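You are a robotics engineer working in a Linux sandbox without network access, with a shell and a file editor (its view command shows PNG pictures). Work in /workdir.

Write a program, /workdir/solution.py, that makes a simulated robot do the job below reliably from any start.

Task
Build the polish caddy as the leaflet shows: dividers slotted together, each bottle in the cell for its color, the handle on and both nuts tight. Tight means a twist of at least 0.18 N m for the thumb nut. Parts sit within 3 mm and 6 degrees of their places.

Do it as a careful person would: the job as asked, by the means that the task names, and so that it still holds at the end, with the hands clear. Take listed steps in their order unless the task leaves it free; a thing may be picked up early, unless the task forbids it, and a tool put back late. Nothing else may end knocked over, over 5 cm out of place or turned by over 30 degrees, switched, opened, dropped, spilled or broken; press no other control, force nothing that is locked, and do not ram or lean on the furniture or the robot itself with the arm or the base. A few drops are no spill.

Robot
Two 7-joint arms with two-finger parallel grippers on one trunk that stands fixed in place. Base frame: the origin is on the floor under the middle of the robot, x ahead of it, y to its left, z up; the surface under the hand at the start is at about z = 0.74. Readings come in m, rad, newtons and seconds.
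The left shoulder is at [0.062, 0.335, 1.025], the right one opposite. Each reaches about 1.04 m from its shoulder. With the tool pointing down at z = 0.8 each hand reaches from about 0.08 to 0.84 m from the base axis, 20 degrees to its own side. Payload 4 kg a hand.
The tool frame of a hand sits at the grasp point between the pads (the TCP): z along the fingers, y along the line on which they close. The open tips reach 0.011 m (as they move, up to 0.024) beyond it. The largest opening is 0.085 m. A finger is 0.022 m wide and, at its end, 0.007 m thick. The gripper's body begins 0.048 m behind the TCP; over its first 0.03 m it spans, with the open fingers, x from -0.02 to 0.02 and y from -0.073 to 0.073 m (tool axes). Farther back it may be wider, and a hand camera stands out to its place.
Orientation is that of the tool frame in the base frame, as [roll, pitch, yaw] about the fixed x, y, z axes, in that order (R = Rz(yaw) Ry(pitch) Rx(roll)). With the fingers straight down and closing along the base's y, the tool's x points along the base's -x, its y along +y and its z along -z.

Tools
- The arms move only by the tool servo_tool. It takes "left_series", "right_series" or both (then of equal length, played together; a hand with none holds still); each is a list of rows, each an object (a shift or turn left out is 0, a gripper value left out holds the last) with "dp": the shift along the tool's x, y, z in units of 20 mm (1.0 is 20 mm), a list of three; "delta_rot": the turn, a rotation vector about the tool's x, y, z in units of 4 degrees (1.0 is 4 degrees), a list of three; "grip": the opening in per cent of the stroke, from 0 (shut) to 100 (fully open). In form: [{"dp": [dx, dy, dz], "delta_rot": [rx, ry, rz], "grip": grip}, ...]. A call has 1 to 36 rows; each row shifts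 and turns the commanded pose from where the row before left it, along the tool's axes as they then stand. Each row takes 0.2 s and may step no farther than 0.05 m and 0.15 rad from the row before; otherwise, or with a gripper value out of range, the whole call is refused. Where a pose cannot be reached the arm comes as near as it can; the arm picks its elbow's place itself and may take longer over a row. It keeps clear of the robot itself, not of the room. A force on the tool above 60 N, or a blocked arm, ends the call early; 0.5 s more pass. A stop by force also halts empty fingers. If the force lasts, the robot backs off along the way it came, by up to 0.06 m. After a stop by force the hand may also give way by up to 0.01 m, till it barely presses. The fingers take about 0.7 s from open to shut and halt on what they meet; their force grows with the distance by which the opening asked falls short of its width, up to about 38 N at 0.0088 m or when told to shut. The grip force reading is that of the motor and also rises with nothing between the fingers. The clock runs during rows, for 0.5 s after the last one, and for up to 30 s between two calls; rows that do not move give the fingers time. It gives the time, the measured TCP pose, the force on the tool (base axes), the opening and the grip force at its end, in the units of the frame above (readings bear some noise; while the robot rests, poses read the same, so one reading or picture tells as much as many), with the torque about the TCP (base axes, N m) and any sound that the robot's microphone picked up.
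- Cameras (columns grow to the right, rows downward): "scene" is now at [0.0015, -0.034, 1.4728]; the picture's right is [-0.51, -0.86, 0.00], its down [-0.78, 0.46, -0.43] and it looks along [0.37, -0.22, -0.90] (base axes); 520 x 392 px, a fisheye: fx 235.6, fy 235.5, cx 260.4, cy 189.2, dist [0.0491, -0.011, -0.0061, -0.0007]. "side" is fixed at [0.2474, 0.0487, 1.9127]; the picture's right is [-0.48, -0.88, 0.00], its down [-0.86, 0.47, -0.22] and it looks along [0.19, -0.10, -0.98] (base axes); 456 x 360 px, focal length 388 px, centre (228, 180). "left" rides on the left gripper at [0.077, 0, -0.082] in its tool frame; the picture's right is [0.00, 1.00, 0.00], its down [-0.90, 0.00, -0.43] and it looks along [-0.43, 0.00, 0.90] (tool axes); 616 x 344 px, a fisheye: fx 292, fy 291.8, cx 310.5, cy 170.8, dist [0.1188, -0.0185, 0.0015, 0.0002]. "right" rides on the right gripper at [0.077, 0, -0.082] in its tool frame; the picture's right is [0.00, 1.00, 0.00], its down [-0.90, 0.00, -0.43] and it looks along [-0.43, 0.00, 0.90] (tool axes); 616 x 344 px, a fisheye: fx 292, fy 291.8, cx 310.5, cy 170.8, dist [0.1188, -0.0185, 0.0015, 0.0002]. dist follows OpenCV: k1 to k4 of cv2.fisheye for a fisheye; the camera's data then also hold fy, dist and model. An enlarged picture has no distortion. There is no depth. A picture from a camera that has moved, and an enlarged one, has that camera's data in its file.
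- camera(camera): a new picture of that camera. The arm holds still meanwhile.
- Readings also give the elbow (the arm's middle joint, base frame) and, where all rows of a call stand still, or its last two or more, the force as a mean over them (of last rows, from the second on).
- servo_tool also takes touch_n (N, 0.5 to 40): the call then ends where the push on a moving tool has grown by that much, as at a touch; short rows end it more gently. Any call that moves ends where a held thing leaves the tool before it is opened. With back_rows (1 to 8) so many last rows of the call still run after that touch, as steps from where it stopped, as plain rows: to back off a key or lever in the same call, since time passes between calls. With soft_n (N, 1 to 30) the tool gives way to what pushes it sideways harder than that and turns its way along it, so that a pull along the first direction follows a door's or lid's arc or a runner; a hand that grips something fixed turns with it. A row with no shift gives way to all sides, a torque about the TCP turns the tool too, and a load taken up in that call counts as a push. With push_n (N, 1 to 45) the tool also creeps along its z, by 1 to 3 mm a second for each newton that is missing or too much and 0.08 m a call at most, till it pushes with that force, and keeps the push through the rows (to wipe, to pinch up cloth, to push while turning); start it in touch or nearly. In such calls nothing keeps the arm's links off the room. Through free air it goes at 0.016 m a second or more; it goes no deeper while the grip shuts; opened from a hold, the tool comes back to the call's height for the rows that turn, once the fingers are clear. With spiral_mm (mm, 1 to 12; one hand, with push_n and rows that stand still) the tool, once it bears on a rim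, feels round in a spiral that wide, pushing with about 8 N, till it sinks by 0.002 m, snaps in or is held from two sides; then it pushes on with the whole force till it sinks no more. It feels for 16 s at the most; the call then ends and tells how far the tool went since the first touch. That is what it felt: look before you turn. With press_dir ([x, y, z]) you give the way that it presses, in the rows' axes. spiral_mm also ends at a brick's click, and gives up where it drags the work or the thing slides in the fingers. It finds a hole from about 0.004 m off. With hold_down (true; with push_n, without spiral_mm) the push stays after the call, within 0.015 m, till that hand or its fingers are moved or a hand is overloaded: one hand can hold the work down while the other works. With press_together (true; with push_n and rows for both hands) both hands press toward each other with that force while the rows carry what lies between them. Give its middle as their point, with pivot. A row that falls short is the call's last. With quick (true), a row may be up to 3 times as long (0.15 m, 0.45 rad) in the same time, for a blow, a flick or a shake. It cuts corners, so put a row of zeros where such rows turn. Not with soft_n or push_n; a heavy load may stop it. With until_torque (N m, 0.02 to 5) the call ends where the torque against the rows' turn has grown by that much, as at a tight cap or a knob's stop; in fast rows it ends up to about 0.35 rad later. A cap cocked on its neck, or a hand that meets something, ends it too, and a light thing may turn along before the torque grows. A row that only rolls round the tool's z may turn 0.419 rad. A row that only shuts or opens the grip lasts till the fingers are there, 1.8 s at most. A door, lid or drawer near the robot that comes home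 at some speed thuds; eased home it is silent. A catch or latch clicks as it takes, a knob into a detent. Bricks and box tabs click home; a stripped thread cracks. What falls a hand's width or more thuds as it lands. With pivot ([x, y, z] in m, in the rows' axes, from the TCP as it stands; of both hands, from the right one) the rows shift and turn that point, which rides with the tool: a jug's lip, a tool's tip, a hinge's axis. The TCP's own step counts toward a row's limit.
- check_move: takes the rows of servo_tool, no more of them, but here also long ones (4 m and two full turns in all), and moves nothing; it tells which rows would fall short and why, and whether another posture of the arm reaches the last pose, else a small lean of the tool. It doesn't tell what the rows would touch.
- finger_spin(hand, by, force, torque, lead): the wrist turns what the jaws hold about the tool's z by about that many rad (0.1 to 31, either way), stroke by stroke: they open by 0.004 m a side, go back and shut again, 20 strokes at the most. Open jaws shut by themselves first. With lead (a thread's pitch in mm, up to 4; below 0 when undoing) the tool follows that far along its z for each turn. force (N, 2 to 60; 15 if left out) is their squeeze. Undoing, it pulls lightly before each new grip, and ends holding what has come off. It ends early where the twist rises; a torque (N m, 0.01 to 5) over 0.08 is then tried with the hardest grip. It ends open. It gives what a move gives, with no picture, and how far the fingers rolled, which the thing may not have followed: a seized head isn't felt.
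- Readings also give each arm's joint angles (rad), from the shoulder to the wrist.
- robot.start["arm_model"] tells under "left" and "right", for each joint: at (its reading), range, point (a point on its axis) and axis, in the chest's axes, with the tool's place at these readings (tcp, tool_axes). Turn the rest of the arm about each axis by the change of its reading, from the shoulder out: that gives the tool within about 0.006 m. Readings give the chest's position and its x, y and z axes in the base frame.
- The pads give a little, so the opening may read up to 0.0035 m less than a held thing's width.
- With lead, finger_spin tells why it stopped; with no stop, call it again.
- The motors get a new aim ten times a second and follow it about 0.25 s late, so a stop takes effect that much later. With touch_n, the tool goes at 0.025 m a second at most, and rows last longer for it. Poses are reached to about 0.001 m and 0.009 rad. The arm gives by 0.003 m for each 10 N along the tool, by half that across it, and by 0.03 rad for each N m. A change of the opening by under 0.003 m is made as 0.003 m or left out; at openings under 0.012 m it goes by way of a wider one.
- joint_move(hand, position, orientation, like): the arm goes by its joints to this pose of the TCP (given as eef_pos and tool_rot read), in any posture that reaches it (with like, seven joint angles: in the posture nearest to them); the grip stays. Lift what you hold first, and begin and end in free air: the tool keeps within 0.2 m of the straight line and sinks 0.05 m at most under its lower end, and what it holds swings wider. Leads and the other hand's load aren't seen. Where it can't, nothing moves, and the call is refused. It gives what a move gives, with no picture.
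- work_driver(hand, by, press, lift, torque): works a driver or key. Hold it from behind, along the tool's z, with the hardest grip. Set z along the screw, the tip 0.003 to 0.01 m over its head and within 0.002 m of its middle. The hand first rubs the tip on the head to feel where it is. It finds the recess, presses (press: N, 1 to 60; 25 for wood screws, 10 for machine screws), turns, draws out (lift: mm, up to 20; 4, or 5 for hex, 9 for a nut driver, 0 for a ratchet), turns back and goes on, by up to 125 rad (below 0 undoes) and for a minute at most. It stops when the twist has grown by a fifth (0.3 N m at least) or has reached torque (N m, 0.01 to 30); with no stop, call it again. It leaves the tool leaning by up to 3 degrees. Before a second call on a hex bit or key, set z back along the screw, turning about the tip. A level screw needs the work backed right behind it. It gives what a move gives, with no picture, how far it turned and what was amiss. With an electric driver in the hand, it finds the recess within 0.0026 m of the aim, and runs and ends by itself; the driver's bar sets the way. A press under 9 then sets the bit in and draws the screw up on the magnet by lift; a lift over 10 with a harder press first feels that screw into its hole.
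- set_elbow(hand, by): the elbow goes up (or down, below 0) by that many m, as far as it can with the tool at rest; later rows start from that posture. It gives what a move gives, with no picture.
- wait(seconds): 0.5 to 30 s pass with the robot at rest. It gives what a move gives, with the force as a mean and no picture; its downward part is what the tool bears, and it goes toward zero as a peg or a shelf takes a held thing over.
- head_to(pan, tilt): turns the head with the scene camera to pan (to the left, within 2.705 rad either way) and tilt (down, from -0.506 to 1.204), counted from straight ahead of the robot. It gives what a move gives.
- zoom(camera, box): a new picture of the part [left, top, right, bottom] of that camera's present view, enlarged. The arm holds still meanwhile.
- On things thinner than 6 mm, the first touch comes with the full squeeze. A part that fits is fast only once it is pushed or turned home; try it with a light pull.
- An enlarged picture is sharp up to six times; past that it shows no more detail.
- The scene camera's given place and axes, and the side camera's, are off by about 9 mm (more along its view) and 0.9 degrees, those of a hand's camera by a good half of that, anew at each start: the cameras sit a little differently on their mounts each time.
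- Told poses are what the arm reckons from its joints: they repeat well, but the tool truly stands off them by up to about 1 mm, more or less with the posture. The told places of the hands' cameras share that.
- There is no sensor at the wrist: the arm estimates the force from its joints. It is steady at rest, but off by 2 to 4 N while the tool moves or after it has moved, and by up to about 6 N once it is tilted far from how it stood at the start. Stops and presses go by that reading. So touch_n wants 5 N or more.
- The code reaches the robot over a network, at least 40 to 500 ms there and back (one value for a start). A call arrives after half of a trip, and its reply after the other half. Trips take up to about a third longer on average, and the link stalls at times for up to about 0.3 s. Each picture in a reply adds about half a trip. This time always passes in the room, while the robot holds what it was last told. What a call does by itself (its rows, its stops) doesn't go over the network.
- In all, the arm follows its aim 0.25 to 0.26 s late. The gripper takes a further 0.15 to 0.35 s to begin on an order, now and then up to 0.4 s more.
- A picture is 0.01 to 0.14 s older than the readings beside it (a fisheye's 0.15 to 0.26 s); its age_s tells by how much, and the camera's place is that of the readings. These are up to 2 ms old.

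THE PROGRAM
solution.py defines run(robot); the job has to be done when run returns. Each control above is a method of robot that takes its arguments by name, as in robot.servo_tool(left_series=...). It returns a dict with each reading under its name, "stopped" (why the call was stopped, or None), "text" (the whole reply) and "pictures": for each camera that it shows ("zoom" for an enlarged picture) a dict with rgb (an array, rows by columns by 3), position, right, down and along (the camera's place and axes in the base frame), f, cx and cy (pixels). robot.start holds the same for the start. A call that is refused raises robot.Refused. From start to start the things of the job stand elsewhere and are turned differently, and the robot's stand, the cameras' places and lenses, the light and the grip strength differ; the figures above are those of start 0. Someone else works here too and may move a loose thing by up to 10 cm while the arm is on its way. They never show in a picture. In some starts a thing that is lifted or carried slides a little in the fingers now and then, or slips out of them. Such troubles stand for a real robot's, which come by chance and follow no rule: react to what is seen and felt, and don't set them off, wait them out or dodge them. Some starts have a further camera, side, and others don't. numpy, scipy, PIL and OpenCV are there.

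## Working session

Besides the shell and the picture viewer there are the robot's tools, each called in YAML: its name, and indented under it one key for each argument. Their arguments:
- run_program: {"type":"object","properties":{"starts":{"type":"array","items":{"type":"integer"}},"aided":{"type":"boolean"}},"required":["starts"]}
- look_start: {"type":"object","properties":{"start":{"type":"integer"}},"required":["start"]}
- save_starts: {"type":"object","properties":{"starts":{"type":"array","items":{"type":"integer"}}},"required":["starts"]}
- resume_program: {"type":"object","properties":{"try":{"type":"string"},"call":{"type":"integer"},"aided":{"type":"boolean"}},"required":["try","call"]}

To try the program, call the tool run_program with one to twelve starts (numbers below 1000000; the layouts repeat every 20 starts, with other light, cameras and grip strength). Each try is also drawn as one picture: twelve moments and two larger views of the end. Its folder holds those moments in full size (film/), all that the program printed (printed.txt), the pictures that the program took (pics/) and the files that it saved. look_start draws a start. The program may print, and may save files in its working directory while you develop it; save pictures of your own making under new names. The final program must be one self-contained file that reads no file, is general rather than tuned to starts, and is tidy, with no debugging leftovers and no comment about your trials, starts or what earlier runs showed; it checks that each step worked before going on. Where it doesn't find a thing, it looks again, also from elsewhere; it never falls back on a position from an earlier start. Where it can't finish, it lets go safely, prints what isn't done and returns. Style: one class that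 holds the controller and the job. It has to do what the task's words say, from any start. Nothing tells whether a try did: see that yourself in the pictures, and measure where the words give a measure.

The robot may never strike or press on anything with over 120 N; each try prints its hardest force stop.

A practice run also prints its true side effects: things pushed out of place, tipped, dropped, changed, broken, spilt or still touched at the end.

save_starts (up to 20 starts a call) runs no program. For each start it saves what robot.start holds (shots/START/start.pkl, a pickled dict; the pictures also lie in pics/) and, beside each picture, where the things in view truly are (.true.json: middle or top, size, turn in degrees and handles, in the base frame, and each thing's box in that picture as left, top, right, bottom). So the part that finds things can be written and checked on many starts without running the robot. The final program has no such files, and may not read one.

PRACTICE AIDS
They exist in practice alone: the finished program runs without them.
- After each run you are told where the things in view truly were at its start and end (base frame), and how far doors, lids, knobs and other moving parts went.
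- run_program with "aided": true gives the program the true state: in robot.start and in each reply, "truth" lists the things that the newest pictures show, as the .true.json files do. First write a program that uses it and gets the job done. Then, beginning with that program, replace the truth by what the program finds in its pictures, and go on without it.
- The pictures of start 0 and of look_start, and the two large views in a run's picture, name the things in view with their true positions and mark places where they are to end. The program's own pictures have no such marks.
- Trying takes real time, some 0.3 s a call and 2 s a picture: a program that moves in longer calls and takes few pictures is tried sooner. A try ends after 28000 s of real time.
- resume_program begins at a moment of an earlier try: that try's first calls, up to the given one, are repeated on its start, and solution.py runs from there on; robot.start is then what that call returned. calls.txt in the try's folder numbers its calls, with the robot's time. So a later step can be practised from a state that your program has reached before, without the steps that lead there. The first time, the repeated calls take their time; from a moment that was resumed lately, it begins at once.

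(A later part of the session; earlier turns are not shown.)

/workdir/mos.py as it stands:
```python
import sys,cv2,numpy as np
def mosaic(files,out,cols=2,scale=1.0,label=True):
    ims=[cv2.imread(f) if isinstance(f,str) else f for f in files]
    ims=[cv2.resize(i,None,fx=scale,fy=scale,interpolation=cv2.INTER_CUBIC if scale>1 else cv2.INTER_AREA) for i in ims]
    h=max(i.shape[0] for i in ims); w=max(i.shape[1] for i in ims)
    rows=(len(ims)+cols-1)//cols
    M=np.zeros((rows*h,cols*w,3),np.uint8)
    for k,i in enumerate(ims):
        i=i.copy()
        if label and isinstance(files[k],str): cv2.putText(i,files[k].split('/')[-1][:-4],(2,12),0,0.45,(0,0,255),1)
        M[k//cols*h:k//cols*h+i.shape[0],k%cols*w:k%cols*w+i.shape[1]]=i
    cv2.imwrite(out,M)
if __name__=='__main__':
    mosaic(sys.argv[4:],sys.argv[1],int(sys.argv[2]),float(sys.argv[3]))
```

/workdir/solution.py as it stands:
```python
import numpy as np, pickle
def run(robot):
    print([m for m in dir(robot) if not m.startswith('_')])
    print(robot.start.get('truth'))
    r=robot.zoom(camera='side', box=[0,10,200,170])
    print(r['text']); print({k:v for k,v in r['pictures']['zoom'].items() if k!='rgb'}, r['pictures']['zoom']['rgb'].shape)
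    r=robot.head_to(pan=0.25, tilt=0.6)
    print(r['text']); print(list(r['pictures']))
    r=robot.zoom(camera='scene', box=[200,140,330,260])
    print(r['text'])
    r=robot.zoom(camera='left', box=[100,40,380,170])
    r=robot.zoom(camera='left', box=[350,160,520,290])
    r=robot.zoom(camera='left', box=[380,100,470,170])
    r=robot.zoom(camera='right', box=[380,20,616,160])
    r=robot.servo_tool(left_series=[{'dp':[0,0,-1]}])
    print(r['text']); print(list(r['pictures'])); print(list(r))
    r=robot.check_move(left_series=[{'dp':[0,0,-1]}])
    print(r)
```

View /workdir/v/a.png

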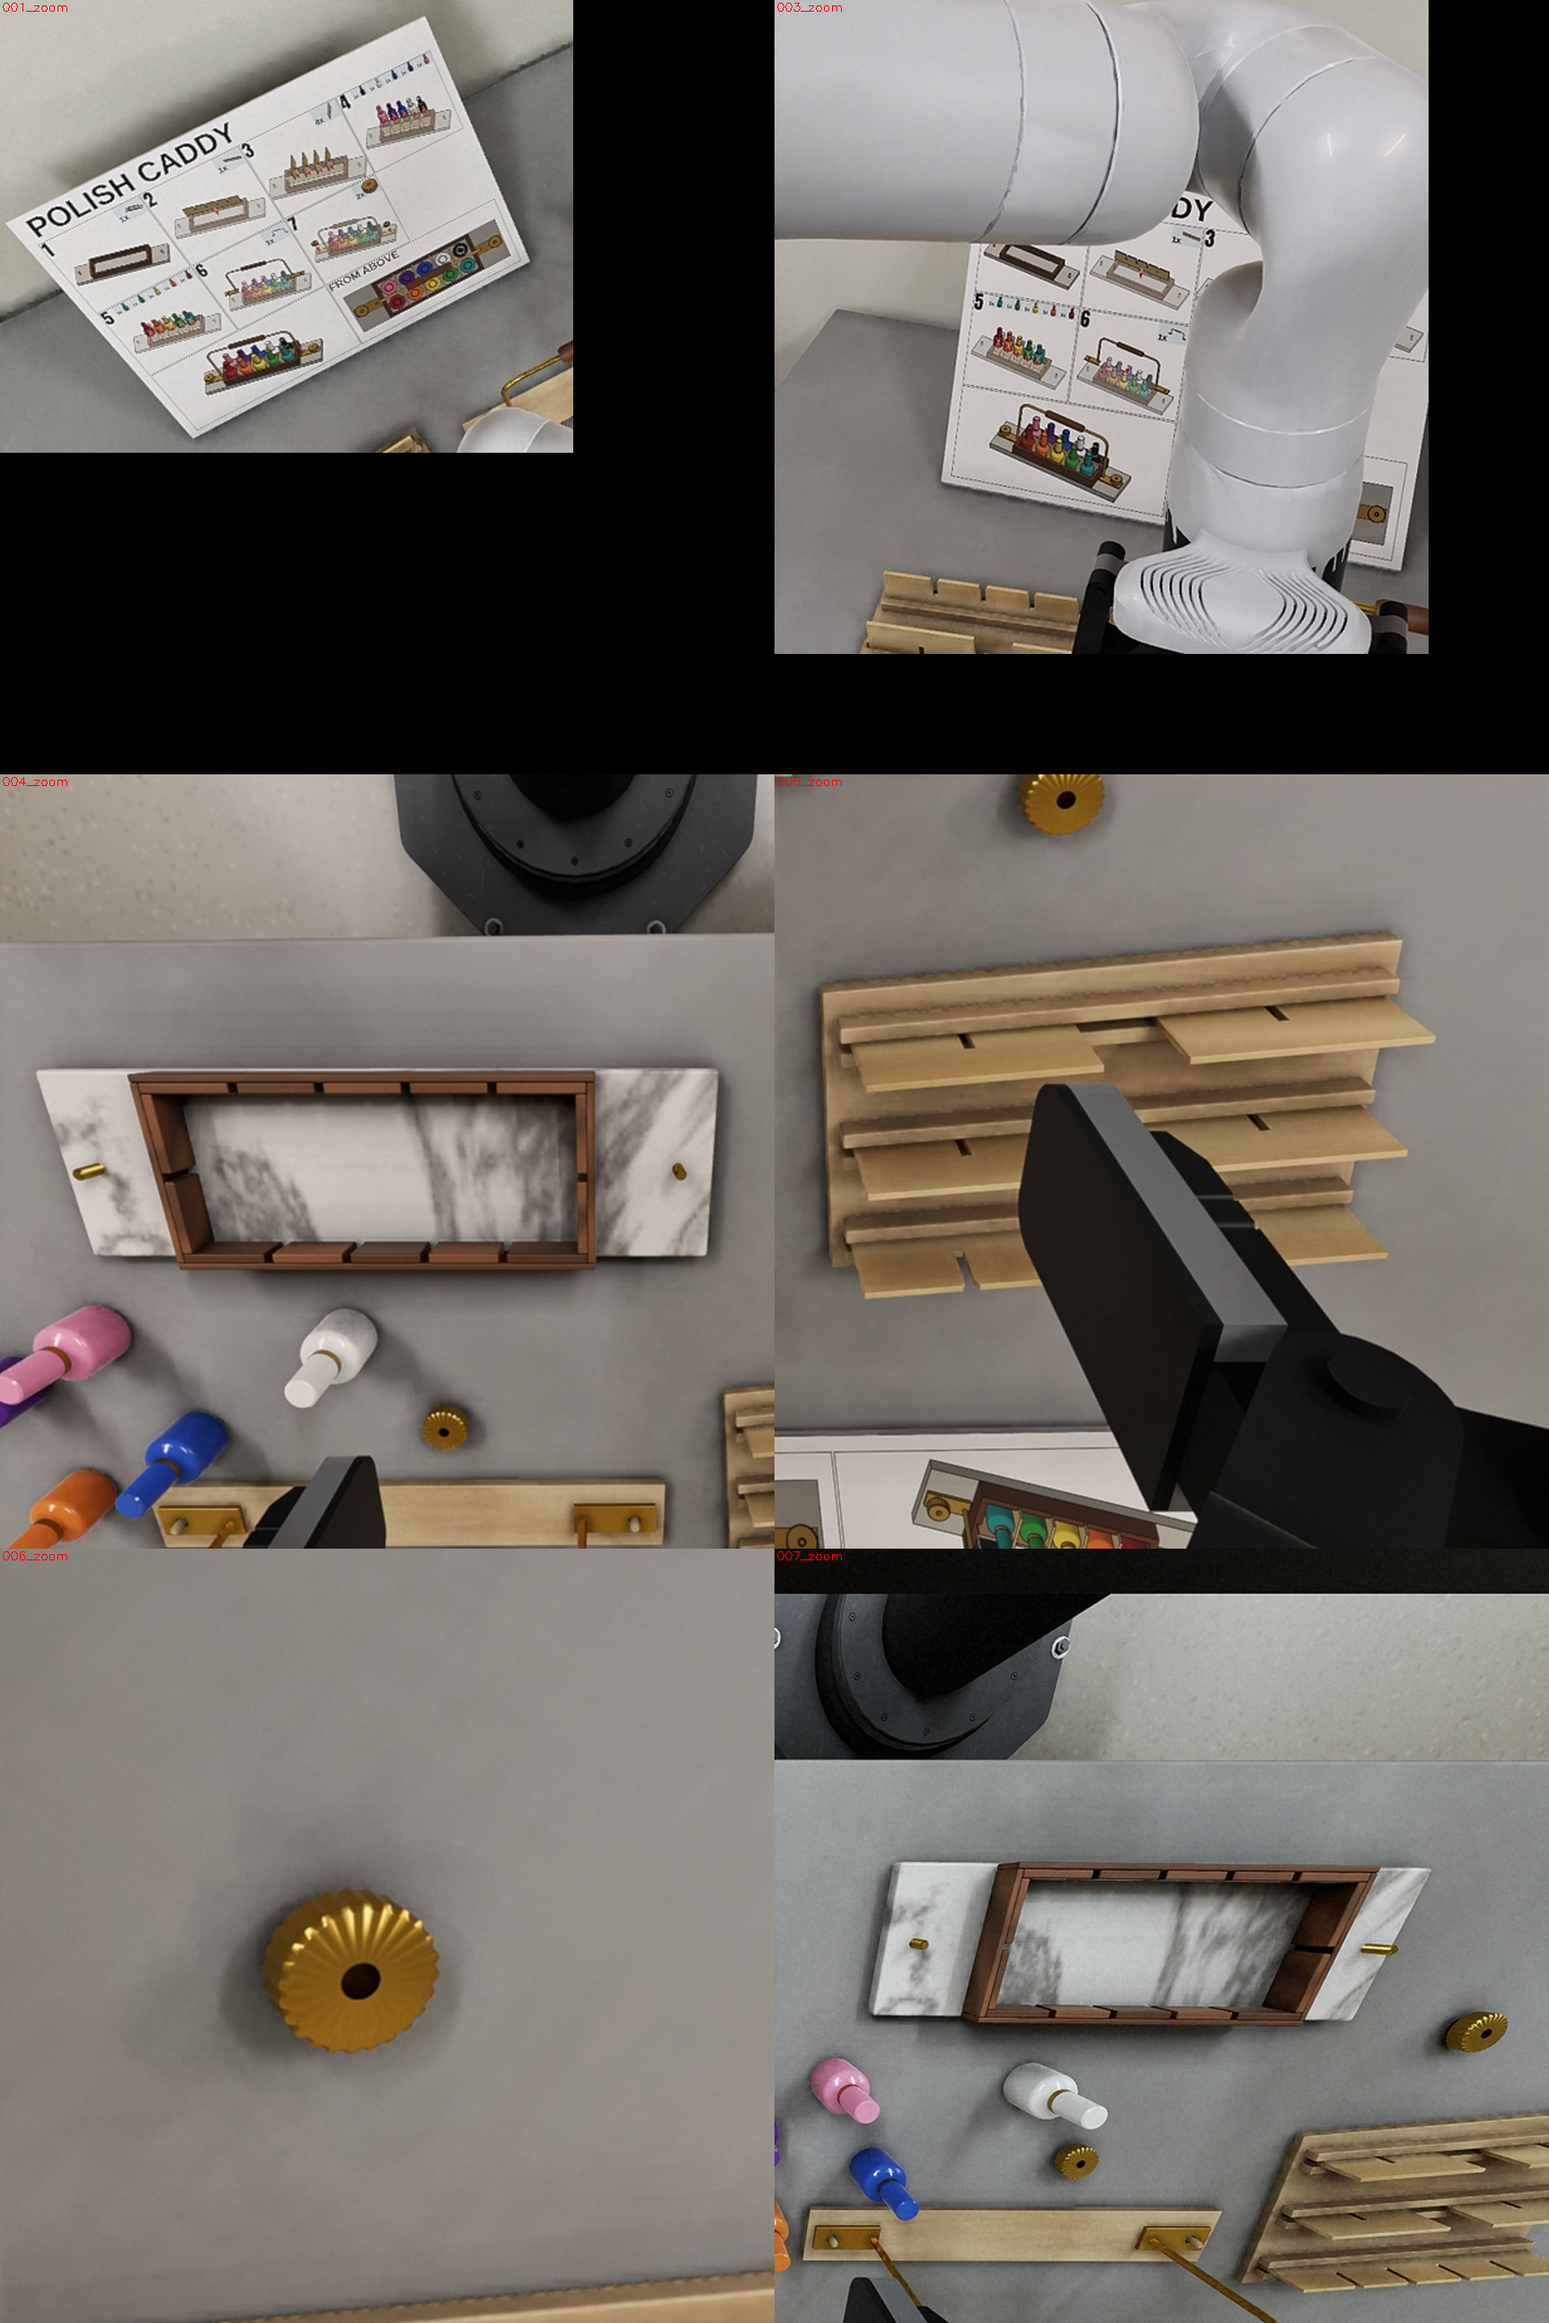

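View /workdir/runs/002_start0/film.png

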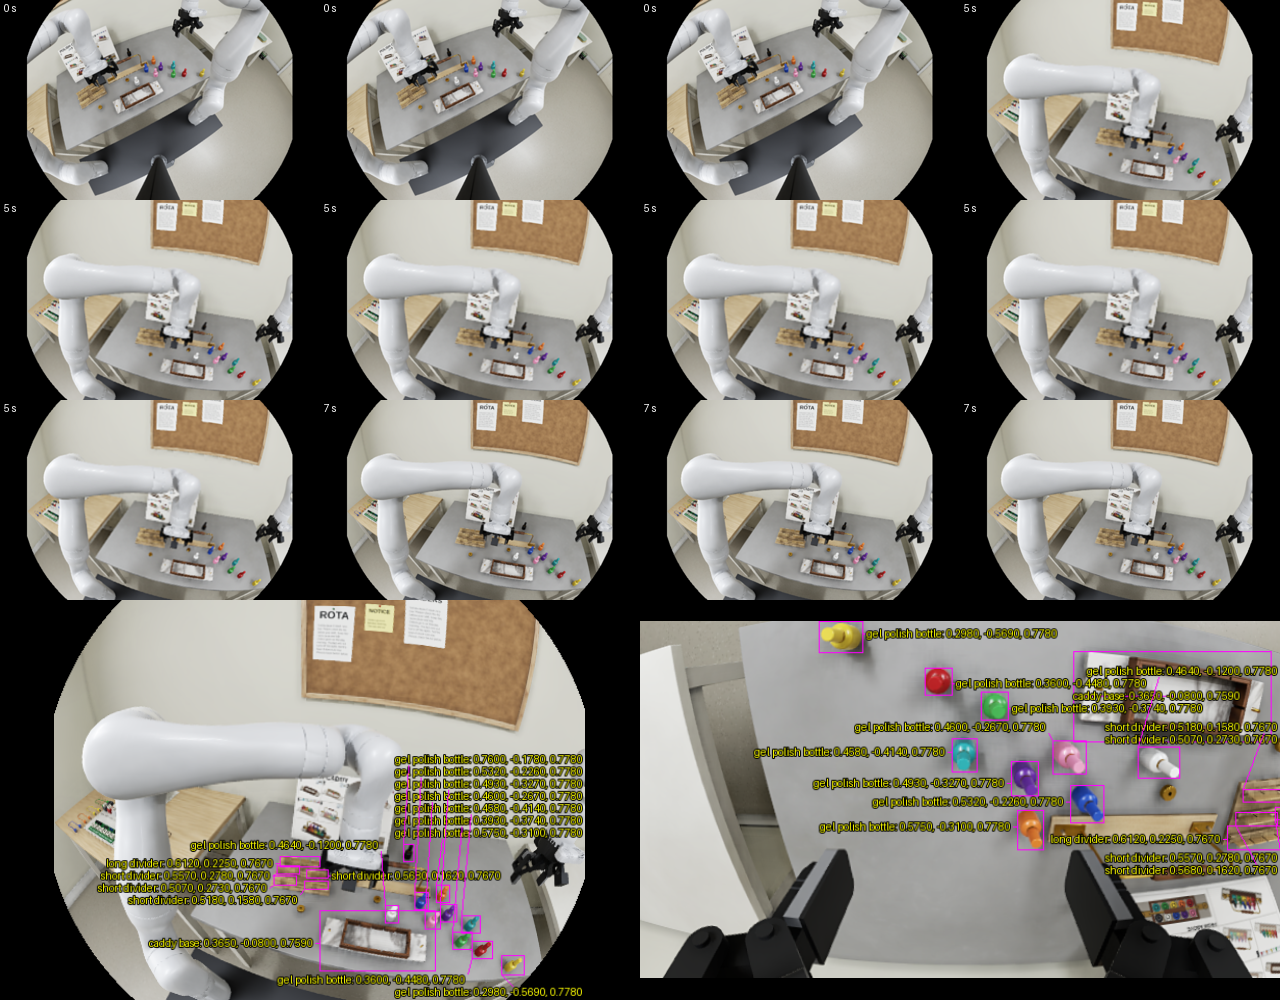

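```bash
cd /workdir; cat > lib0.py <<'EOF'
import numpy as np, cv2, pickle, time
from scipy.spatial.transform import Rotation as Rot
DOWN=np.diag([-1.0,1.0,-1.0])
def Rz(a): return Rot.from_euler('z',a).as_matrix()
def Rx(a): return Rot.from_euler('x',a).as_matrix()
def Ry(a): return Rot.from_euler('y',a).as_matrix()
def project(pic,P):
    P=np.asarray(P,float); d=P-np.asarray(pic['position'])
    x,y,z=d@np.asarray(pic['right']),d@np.asarray(pic['down']),d@np.asarray(pic['along'])
    if pic.get('model')=='fisheye':
        r=np.hypot(x,y)+1e-12; t=np.arctan2(r,z); k=pic['dist']
        s=t*(1+k[0]*t**2+k[1]*t**4+k[2]*t**6+k[3]*t**8)/r
        return np.stack([pic['cx']+pic['f']*x*s,pic['cy']+pic['fy']*y*s],-1)
    return np.stack([pic['cx']+pic['f']*x/z,pic['cy']+pic['f']*y/z],-1)
class Ctl:
    def __init__(s,robot):
        s.robot=robot; s.last=robot.start; s.n=0
    def call(s,name,**k):
        r=getattr(s.robot,name)(**k)
        if 'left_eef_pos' in r: s.last=r
        return r
    def pose(s,h):
        return np.array(s.last[h+'_eef_pos']),Rot.from_euler('xyz',s.last[h+'_tool_rot']).as_matrix()
    def rows(s,p,R,p1,R1,step=0.04,rstep=0.14,grip=None):
        rv=Rot.from_matrix(R.T@R1).as_rotvec()
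        n=int(max(1,np.ceil(np.linalg.norm(p1-p)/step),np.ceil(np.linalg.norm(rv)/rstep)))
        out=[]
        for i in range(n):
            Ri=R@Rot.from_rotvec(rv*i/n).as_matrix()
            row={'dp':(Ri.T@(p1-p)/n/0.02).tolist(),'delta_rot':(rv/n/np.radians(4)).tolist()}
            if grip is not None: row['grip']=grip
            out.append(row)
        return out
    def move(s,h,p1,R1=None,step=0.04,grip=None,**k):
        p,R=s.pose(h); R1=R if R1 is None else R1; p1=np.array(p1,float)
        rows=s.rows(p,R,p1,R1,step,grip=grip)
        for i in range(0,len(rows),36):
            r=s.call('servo_tool',**{h+'_series':rows[i:i+36]},**k)
            if r['stopped']: break
        p,R=s.pose(h)
        print(h,'move',np.round(p1,4),'err mm',np.round((p-p1)*1e3,1),'rot',np.round(np.degrees(Rot.from_matrix(R@R1.T).as_rotvec()),2),'F',r[h+'_ft_force'],'w',r[h+'_width'],r['stopped'],r['time_s'])
        return r
    def grip(s,h,g,n=1):
        r=s.call('servo_tool',**{h+'_series':[{'grip':g}]*n})
        print(h,'grip',g,r[h+'_width'],r[h+'_gripper_force'],r[h+'_ft_force'],r['time_s'])
        return r
    def zoom(s,cam,box):
        return s.call('zoom',camera=cam,box=[int(round(b)) for b in box])['pictures']['zoom']
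    def cam(s,cam):
        return s.call('camera',camera=cam)['pictures'][cam]
EOF
cat > e1.py <<'EOF'
def run(robot):
    c=Ctl(robot)
    c.move('left',[0.3,0.55,1.05],DOWN)
    c.move('right',[0.3,-0.55,1.05],DOWN)
    c.call('head_to',pan=0.22,tilt=0.62)
    p=c.cam('scene')
    c.zoom('scene',[200,120,330,250])
    for y in (150,180,210):
        for x in (205,240,275):
            c.zoom('scene',[x,y-5,x+45,y+35])
EOF
cat lib0.py e1.py > solution.py
```

```text
(no output)
```

run_program:
  starts: [0]

```text
start 0: the program ran to its end; ended at 17 s after 14 calls; force stops 0; side effects: none; picture: runs/003_start0/film.png
truly, at the start (base frame, m): caddy base middle [0.365, -0.08, 0.759], turned 89.0 degrees; long divider middle [0.612, 0.225, 0.767], turned -84.0 degrees; short divider middle [0.557, 0.278, 0.767], turned -84.0 degrees; short divider middle [0.568, 0.162, 0.767], turned -84.0 degrees; short divider middle [0.507, 0.273, 0.767], turned -84.0 degrees; short divider middle [0.518, 0.158, 0.767], turned -84.0 degrees; gel polish bottle middle [0.36, -0.448, 0.778], turned 141.0 degrees; gel polish bottle middle [0.575, -0.31, 0.778], turned 156.0 degrees; gel polish bottle middle [0.298, -0.569, 0.778], turned 84.0 degrees; gel polish bottle middle [0.393, -0.374, 0.778], turned 101.0 degrees; gel polish bottle middle [0.458, -0.414, 0.778], turned -82.0 degrees; gel polish bottle middle [0.46, -0.267, 0.778], turned -147.0 degrees; gel polish bottle middle [0.493, -0.327, 0.778], turned -20.0 degrees; gel polish bottle middle [0.532, -0.226, 0.778], turned 26.0 degrees; gel polish bottle middle [0.464, -0.12, 0.778], turned 131.0 degrees; gel polish bottle middle [0.76, -0.178, 0.778], turned -148.0 degrees
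truly, at the end (base frame, m): caddy base middle [0.365, -0.08, 0.759], turned 89.0 degrees; long divider middle [0.612, 0.225, 0.767], turned -84.0 degrees; short divider middle [0.557, 0.278, 0.767], turned -84.0 degrees; short divider middle [0.568, 0.162, 0.767], turned -84.0 degrees; short divider middle [0.507, 0.273, 0.767], turned -84.0 degrees; short divider middle [0.518, 0.158, 0.767], turned -84.0 degrees; gel polish bottle middle [0.36, -0.448, 0.778], turned 141.0 degrees; gel polish bottle middle [0.575, -0.31, 0.778], turned 156.0 degrees; gel polish bottle middle [0.298, -0.569, 0.778], turned 84.0 degrees; gel polish bottle middle [0.393, -0.374, 0.778], turned 101.0 degrees; gel polish bottle middle [0.458, -0.414, 0.778], turned -82.0 degrees; gel polish bottle middle [0.46, -0.267, 0.778], turned -147.0 degrees; gel polish bottle middle [0.493, -0.327, 0.778], turned -20.0 degrees; gel polish bottle middle [0.532, -0.226, 0.778], turned 26.0 degrees; gel polish bottle middle [0.464, -0.12, 0.778], turned 131.0 degrees; gel polish bottle middle [0.76, -0.178, 0.778], turned -148.0 degrees
left move [0.3  0.55 1.05] err mm [ 0.  -0.1  1.6] rot [-0.15  0.   -0.09] F [0.1, -1.6, -1.2] w 0.0853 None 5.6
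right move [ 0.3  -0.55  1.05] err mm [ 0.   0.7 -0.3] rot [ 0.21 -0.11  0.03] F [1.4, -0.2, 0.3] w 0.0853 None 7.5
```

```bash
cd /workdir; ls runs/003_start0/pics | tr '\n' ' '; python3 mos.py v/a.png 3 1.1 runs/003_start0/pics/00[6-9]_zoom.png runs/003_start0/pics/01*_zoom.png; python3 mos.py v/b.png 2 1.5 runs/003_start0/pics/004_scene.png runs/003_start0/pics/005_zoom.png
```

```text
000_left.json 000_left.png 000_right.json 000_right.png 000_scene.json 000_scene.png 000_side.json 000_side.png 005_scene.json 005_scene.png 006_zoom.json 006_zoom.png 007_zoom.json 007_zoom.png 008_zoom.json 008_zoom.png 009_zoom.json 009_zoom.png 010_zoom.json 010_zoom.png 011_zoom.json 011_zoom.png 012_zoom.json 012_zoom.png 013_zoom.json 013_zoom.png 014_zoom.json 014_zoom.png 016_zoom.json 016_zoom.png [ WARN:0@0.005] global loadsave.cpp:275 findDecoder imread_('runs/003_start0/pics/004_scene.png'): can't open/read file: check file path/integrity
[ WARN:0@0.005] global loadsave.cpp:275 findDecoder imread_('runs/003_start0/pics/005_zoom.png'): can't open/read file: check file path/integrity
Traceback (most recent call last):
  File "/workdir/mos.py", line 14, in <module>
    mosaic(sys.argv[4:],sys.argv[1],int(sys.argv[2]),float(sys.argv[3]))
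    ~~~~~~^^^^^^^^^^^^^^^^^^^^^^^^^^^^^^^^^^^^^^^^^^^^^^^^^^^^^^^^^^^^^^
  File "/workdir/mos.py", line 4, in mosaic
    ims=[cv2.resize(i,None,fx=scale,fy=scale,interpolation=cv2.INTER_CUBIC if scale>1 else cv2.INTER_AREA) for i in ims]
         ~~~~~~~~~~^^^^^^^^^^^^^^^^^^^^^^^^^^^^^^^^^^^^^^^^^^^^^^^^^^^^^^^^^^^^^^^^^^^^^^^^^^^^^^^^^^^^^^^
cv2.error: OpenCV(4.12.0) /io/opencv/modules/imgproc/src/resize.cpp:4208: error: (-215:Assertion failed) !ssize.empty() in function 'resize'
```

View /workdir/v/a.png

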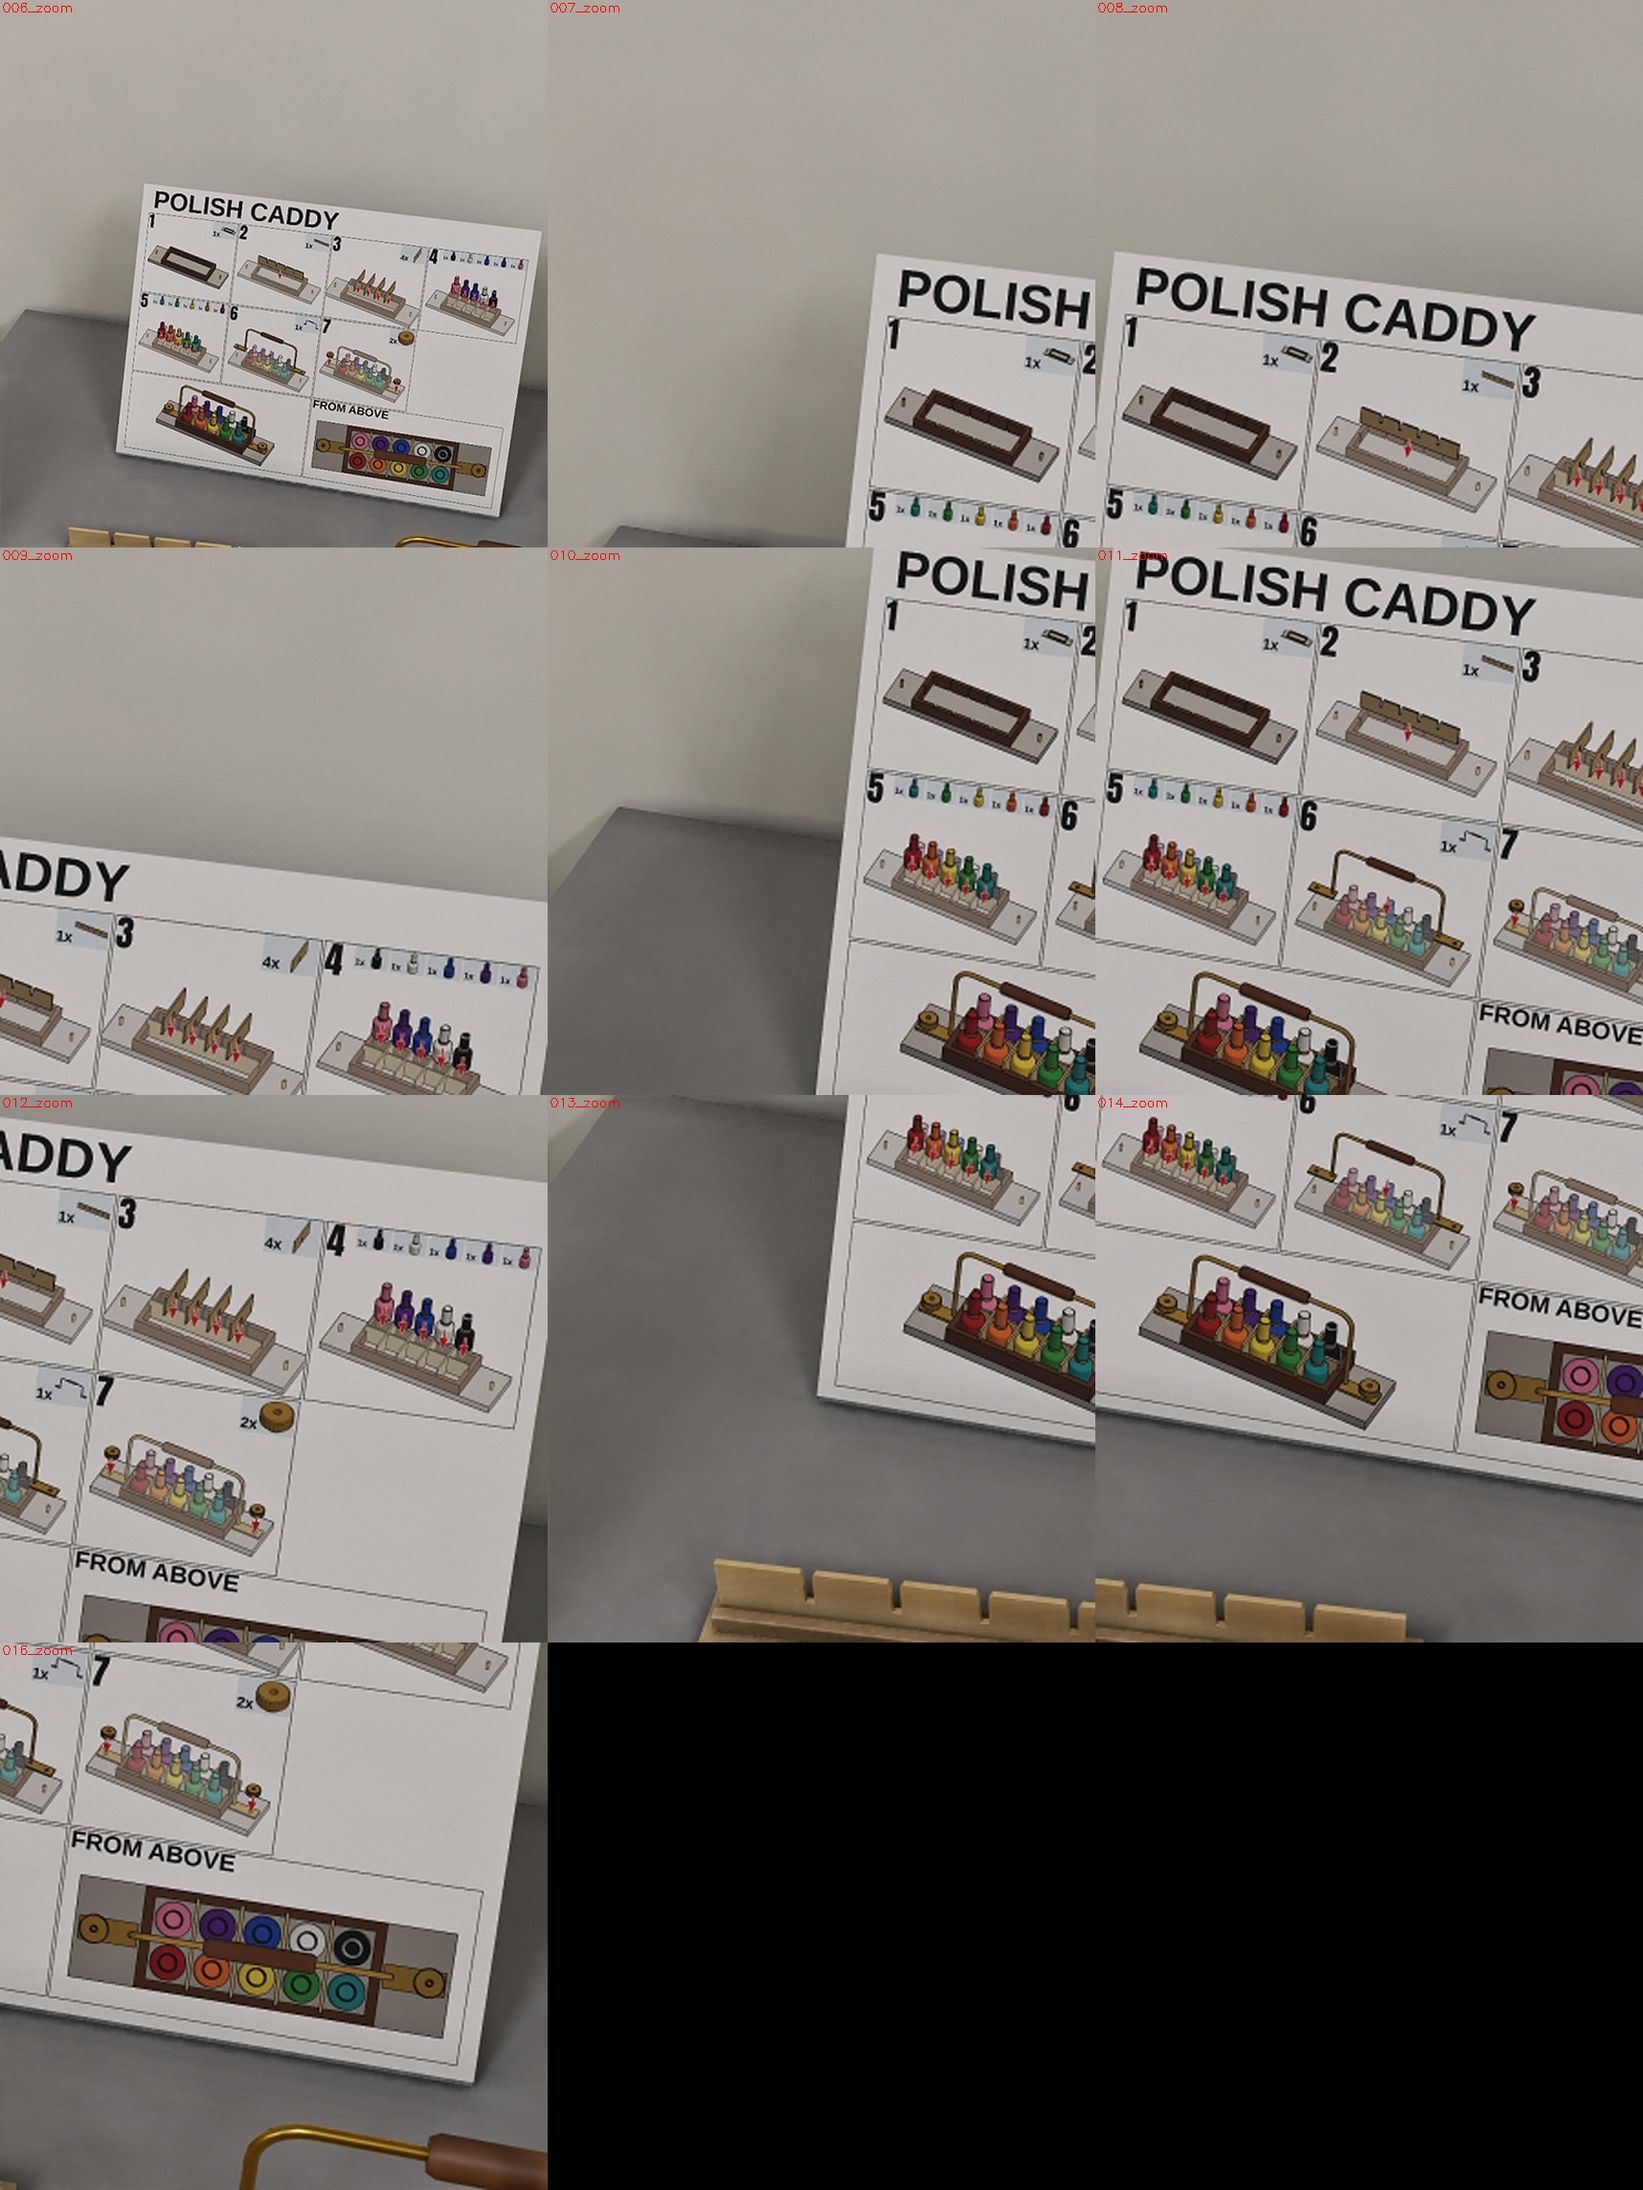

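View /workdir/v/b.png

```text
The path /workdir/v/b.png does not exist. Please provide a valid path.
```

look_start:
  start: 1

```text
time_s: 0.0
left_eef_pos: [0.5196, 0.1595, 1.0332]
left_tool_rot: [3.141, 0.0, 3.142]
left_ft_force: [0.0, 0.0, 0.0]
left_ft_torque: [0.0, 0.0, 0.0]
left_width: 0.0853
left_gripper_force: 0.1
left_joint angles: [-0.065, 0.546, -0.73, 1.302, 0.358, 1.424, 2.499]
left_elbow: [0.2739, 0.351, 1.3858]
right_eef_pos: [0.4117, -0.2057, 1.0948]
right_tool_rot: [3.14, 0.002, -3.141]
right_ft_force: [0.0, 0.0, 0.0]
right_ft_torque: [0.0, 0.0, 0.0]
right_width: 0.0853
right_gripper_force: 0.0
right_joint angles: [-0.508, 0.311, -1.143, 1.52, 0.283, 1.491, 2.503]
right_elbow: [0.163, -0.398, 1.4271]
chest position: [0.0001, 0.0001, 1.0249]
chest axes: [[1.0, 0.0, 0.0], [0.0, 1.0, 0.0], [0.0, 0.0, 1.0]]
head pan, tilt: [0.284, 1.201]
pictures: runs/004_start1/pics/000_scene.png, runs/004_start1/pics/000_right.png, runs/004_start1/pics/000_left.png, runs/004_start1/pics/000_side.png
```

```bash
cd /workdir; cat > t1.py <<'EOF'
from lib0 import *
import json
from mos import mosaic
def ortho(pic,c,yaw,w,h,z,res=0.001):
    u,v=np.meshgrid(np.arange(-w/2,w/2,res),np.arange(-h/2,h/2,res))
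    ex=np.array([np.cos(yaw),np.sin(yaw)]); ey=np.array([-ex[1],ex[0]])
    P=np.dstack([c[0]+u*ex[0]-v*ey[0],c[1]+u*ex[1]-v*ey[1],np.full_like(u,z)])
    m=project(pic,P).astype(np.float32)
    return cv2.remap(pic['rgb'][:,:,::-1].copy(),m[...,0],m[...,1],cv2.INTER_CUBIC)
ims=[]
for i in range(20):
    s=pickle.load(open(f'shots/{i}/start.pkl','rb'))
    for cam in s['pictures']:
        for t in json.load(open(f'shots/{i}/pics/000_{cam}.true.json'))['things']:
            if t['name']=='caddy base': b=t
    best=min(('left','right'),key=lambda h:np.linalg.norm(s['pictures'][h]['position'][:2]+[0.08,0]-np.array(b['centre'][:2])))
    im=ortho(s['pictures'][best],b['centre'],np.radians(b['yaw']),0.38,0.14,0.752)
    cv2.putText(im,f"{i} {b['yaw']}",(2,12),0,0.5,(0,0,255),1); ims.append(im)
mosaic(ims,'v/a.png',4,1.0)
EOF
python3 t1.py
```

```text
(no output)
```

View /workdir/v/a.png

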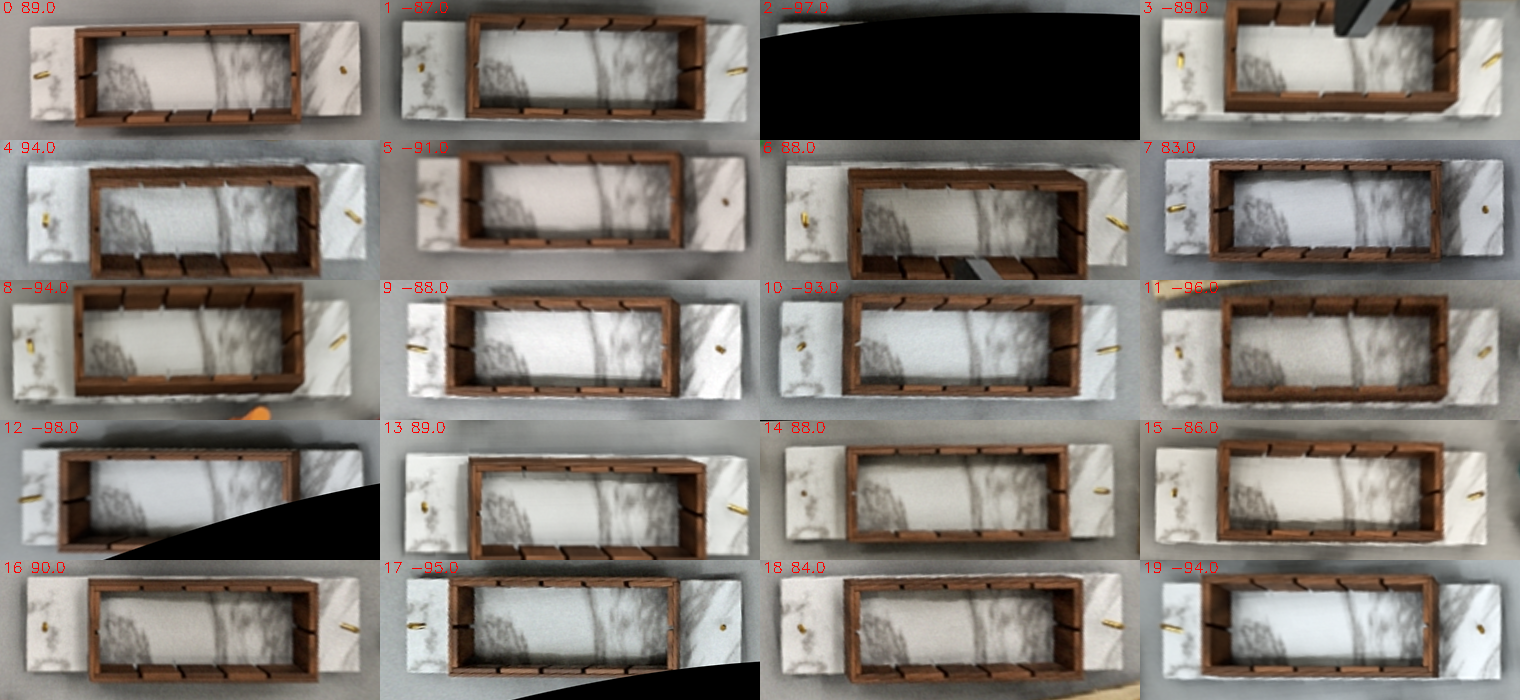

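```bash
cd /workdir; cat >> lib0.py <<'EOF'
    def camera_now(s,h):
        p,R=s.pose(h); pic=dict(s.robot.start['pictures'][h]); pic.pop('rgb')
        p0=np.array(s.robot.start[h+'_eef_pos']); R0=Rot.from_euler('xyz',s.robot.start[h+'_tool_rot']).as_matrix()
        pic['position']=p+R@R0.T@(pic['position']-p0)
        for k in ('right','down','along'): pic[k]=R@R0.T@pic[k]
        return pic
    def look(s,h,P,size):
        cam=s.camera_now(h); uv=project(cam,P); r=size/2/np.linalg.norm(np.array(P)-cam['position'])*cam['f']
        H,W=s.robot.start['pictures'][h]['rgb'].shape[:2]
        box=[max(0,uv[0]-r),max(0,uv[1]-r),min(W,uv[0]+r),min(H,uv[1]+r)]
        try: return s.keep(h,s.zoom(h,box))
        except s.robot.Refused as e: print('refused',box,e)
    def keep(s,h,pic):
        pic=dict(pic); pic['hand']=h; pic['tcp']=s.pose(h); pic['width']=s.last[h+'_width']; pic['q']=s.last[h+'_joint angles']
        pickle.dump(pic,open(f'p{s.n:03d}.pkl','wb')); cv2.imwrite(f'p{s.n:03d}.png',pic['rgb'][:,:,::-1]); s.n+=1
        return pic
    def aim(s,h,P,dist,yaw,tilt=0.0,roll=0.0):
        R=Rz(yaw)@Ry(tilt)@Rx(roll)@DOWN
        along=R@np.array([-0.43,0,0.903])
        return s.move(h,np.array(P)-dist*along-R@np.array([0.077,0,-0.082]),R)
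EOF
cat > e2.py <<'EOF'
def run(robot):
    c=Ctl(robot); h='left'; d=np.radians
    c.move('right',[0.3,-0.55,1.05],DOWN)
    C=np.array([0.365,-0.08,0.765])
    for yaw,tilt,dist in ((0,d(25),0.30),(0,0,0.28),(d(-90),0,0.28),(d(-180),0,0.28),(d(-90),d(25),0.26)):
        c.aim(h,C,dist,yaw,tilt)
        c.keep(h,c.cam(h))
        c.look(h,C,0.26)
        c.look(h,C+[0,0.125,0],0.11)
        c.look(h,C+[0,-0.125,0],0.11)
        c.look(h,C+[0.04,0.0,0],0.08)
    c.aim(h,C+[0,0.1,0],0.18,0,d(25))
    c.look(h,C+[0,0.1,0.01],0.03); c.look(h,C+[0,0.145,0.0],0.04); c.look(h,C+[0.04,0.06,0.01],0.03)
    c.move(h,[0.4,0.1,1.0],DOWN)
    # handle
    H=np.array([0.58,-0.075,0.80])
    for yaw,tilt,dist in ((0,d(25),0.36),(0,d(-25),0.34),(d(-60),0,0.34)):
        c.aim(h,H,dist,yaw,tilt)
        c.keep(h,c.cam(h))
        c.look(h,H,0.36)
        c.look(h,H+[0,0.13,-0.04],0.10)
        c.look(h,H+[0,-0.13,-0.04],0.10)
        c.look(h,H+[0,0.06,0.06],0.16)
    c.move(h,[0.45,0.15,1.0],DOWN)
    K=np.array([0.56,0.22,0.765])
    for yaw,tilt,dist in ((0,d(25),0.30),(0,d(-25),0.28),(d(-84),0,0.26)):
        c.aim(h,K,dist,yaw,tilt)
        c.keep(h,c.cam(h))
        c.look(h,K,0.27)
        c.look(h,K+[-0.05,0.055,0],0.11)
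        c.look(h,K+[0.05,0.055,0],0.11)
EOF
cat lib0.py e2.py > solution.py
```

```text
(no output)
```

run_program:
  starts: [0]
  aided: true

```text
start 0: the program ran to its end; ended at 73 s after 70 calls; force stops 0; side effects: none; picture: runs/005_start0/film.png
truly, at the start (base frame, m): caddy base middle [0.365, -0.08, 0.759], turned 89.0 degrees; long divider middle [0.612, 0.225, 0.767], turned -84.0 degrees; short divider middle [0.557, 0.278, 0.767], turned -84.0 degrees; short divider middle [0.568, 0.162, 0.767], turned -84.0 degrees; short divider middle [0.507, 0.273, 0.767], turned -84.0 degrees; short divider middle [0.518, 0.158, 0.767], turned -84.0 degrees; gel polish bottle middle [0.36, -0.448, 0.778], turned 141.0 degrees; gel polish bottle middle [0.575, -0.31, 0.778], turned 156.0 degrees; gel polish bottle middle [0.298, -0.569, 0.778], turned 84.0 degrees; gel polish bottle middle [0.393, -0.374, 0.778], turned 101.0 degrees; gel polish bottle middle [0.458, -0.414, 0.778], turned -82.0 degrees; gel polish bottle middle [0.46, -0.267, 0.778], turned -147.0 degrees; gel polish bottle middle [0.493, -0.327, 0.778], turned -20.0 degrees; gel polish bottle middle [0.532, -0.226, 0.778], turned 26.0 degrees; gel polish bottle middle [0.464, -0.12, 0.778], turned 131.0 degrees; gel polish bottle middle [0.76, -0.178, 0.778], turned -148.0 degrees
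truly, at the end (base frame, m): caddy base middle [0.365, -0.08, 0.759], turned 89.0 degrees; long divider middle [0.612, 0.225, 0.767], turned -84.0 degrees; short divider middle [0.557, 0.278, 0.767], turned -84.0 degrees; short divider middle [0.568, 0.162, 0.767], turned -84.0 degrees; short divider middle [0.507, 0.273, 0.767], turned -84.0 degrees; short divider middle [0.518, 0.158, 0.767], turned -84.0 degrees; gel polish bottle middle [0.36, -0.448, 0.778], turned 141.0 degrees; gel polish bottle middle [0.575, -0.31, 0.778], turned 156.0 degrees; gel polish bottle middle [0.298, -0.569, 0.778], turned 84.0 degrees; gel polish bottle middle [0.393, -0.374, 0.778], turned 101.0 degrees; gel polish bottle middle [0.458, -0.414, 0.778], turned -82.0 degrees; gel polish bottle middle [0.46, -0.267, 0.778], turned -147.0 degrees; gel polish bottle middle [0.493, -0.327, 0.778], turned -20.0 degrees; gel polish bottle middle [0.532, -0.226, 0.778], turned 26.0 degrees; gel polish bottle middle [0.464, -0.12, 0.778], turned 131.0 degrees; gel polish bottle middle [0.76, -0.178, 0.778], turned -148.0 degrees
right move [ 0.3  -0.55  1.05] err mm [1.5 0.8 0.3] rot [0.02 0.   0.02] F [-0.2, 1.3, -0.5] w 0.0853 None 2.5
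left move [ 0.3977 -0.08    0.9582] err mm [0.8 0.  0. ] rot [ 0.03  0.1  -0.11] F [0.3, -0.9, -1.0] w 0.0853 None 4.3
left move [ 0.3216 -0.08    0.9358] err mm [-0.2  0.6  0.4] rot [-0.09 -0.11  0.09] F [0.5, -0.3, -0.5] w 0.0853 None 9.4
left move [ 0.365  -0.0366  0.9358] err mm [-0.1 -0.2  0.1] rot [-0.11  0.09  0.01] F [0.1, -0.5, -0.7] w 0.0853 None 16.0
left move [ 0.4084 -0.08    0.9358] err mm [-38.4  36.6  -0.6] rot [ 1.50e-01 -4.00e-02  7.58e+01] F [-0.4, 0.6, 0.5] w 0.0853 None 21.0
left move [ 0.365  -0.113   0.9182] err mm [-0.5 26.4  6.6] rot [-9.45  0.71 -4.85] F [-0.9, -1.4, 0.4] w 0.0853 None 25.8
left move [0.3987 0.02   0.8382] err mm [ 0.6  0.5 -1.1] rot [-0.08  0.1  -0.05] F [-0.9, -1.0, 0.9] w 0.0853 None 32.3
left move [0.4 0.1 1. ] err mm [0.8 0.4 0.7] rot [-0.09 -0.17 -0.09] F [-0.3, -0.7, -0.5] w 0.0853 None 36.1
left move [ 0.6122 -0.075   1.0532] err mm [-78.4  64.1 -19.3] rot [-0.05 -9.42 -0.19] F [0.4, 0.5, -0.9] w 0.0853 None 39.1
left move [ 0.4222 -0.075   0.9747] err mm [ 0.6  0.9 -0.8] rot [ 0.08 -0.1  -0.05] F [-0.9, -1.3, 1.7] w 0.0853 None 44.6
left move [ 0.5454 -0.0151  1.025 ] err mm [-0.2  0.2 -0. ] rot [-0.2   0.12  0.49] F [-0.5, 0.2, 1.1] w 0.0853 None 51.1
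left move [0.45 0.15 1.  ] err mm [0.2 0.3 0.3] rot [ 0.21 -0.11 -0.09] F [-0.5, -1.5, -0.1] w 0.0853 None 56.8
left move [0.5927 0.22   0.9582] err mm [ 1.  -0.9 -0.2] rot [-0.34  0.21 -0.22] F [-1.3, -0.4, -0.1] w 0.0853 None 59.2
left move [0.4485 0.22   0.9015] err mm [-1.5  0.4 -0.4] rot [ 0.39 -0.21  0.09] F [-1.2, 0.6, -0.3] w 0.0853 None 64.5
left move [0.5564 0.2546 0.9178] err mm [-22.   -6.9  -4. ] rot [-4.08 -3.95 17.38] F [0.3, -0.6, 0.3] w 0.0853 None 70.5
```

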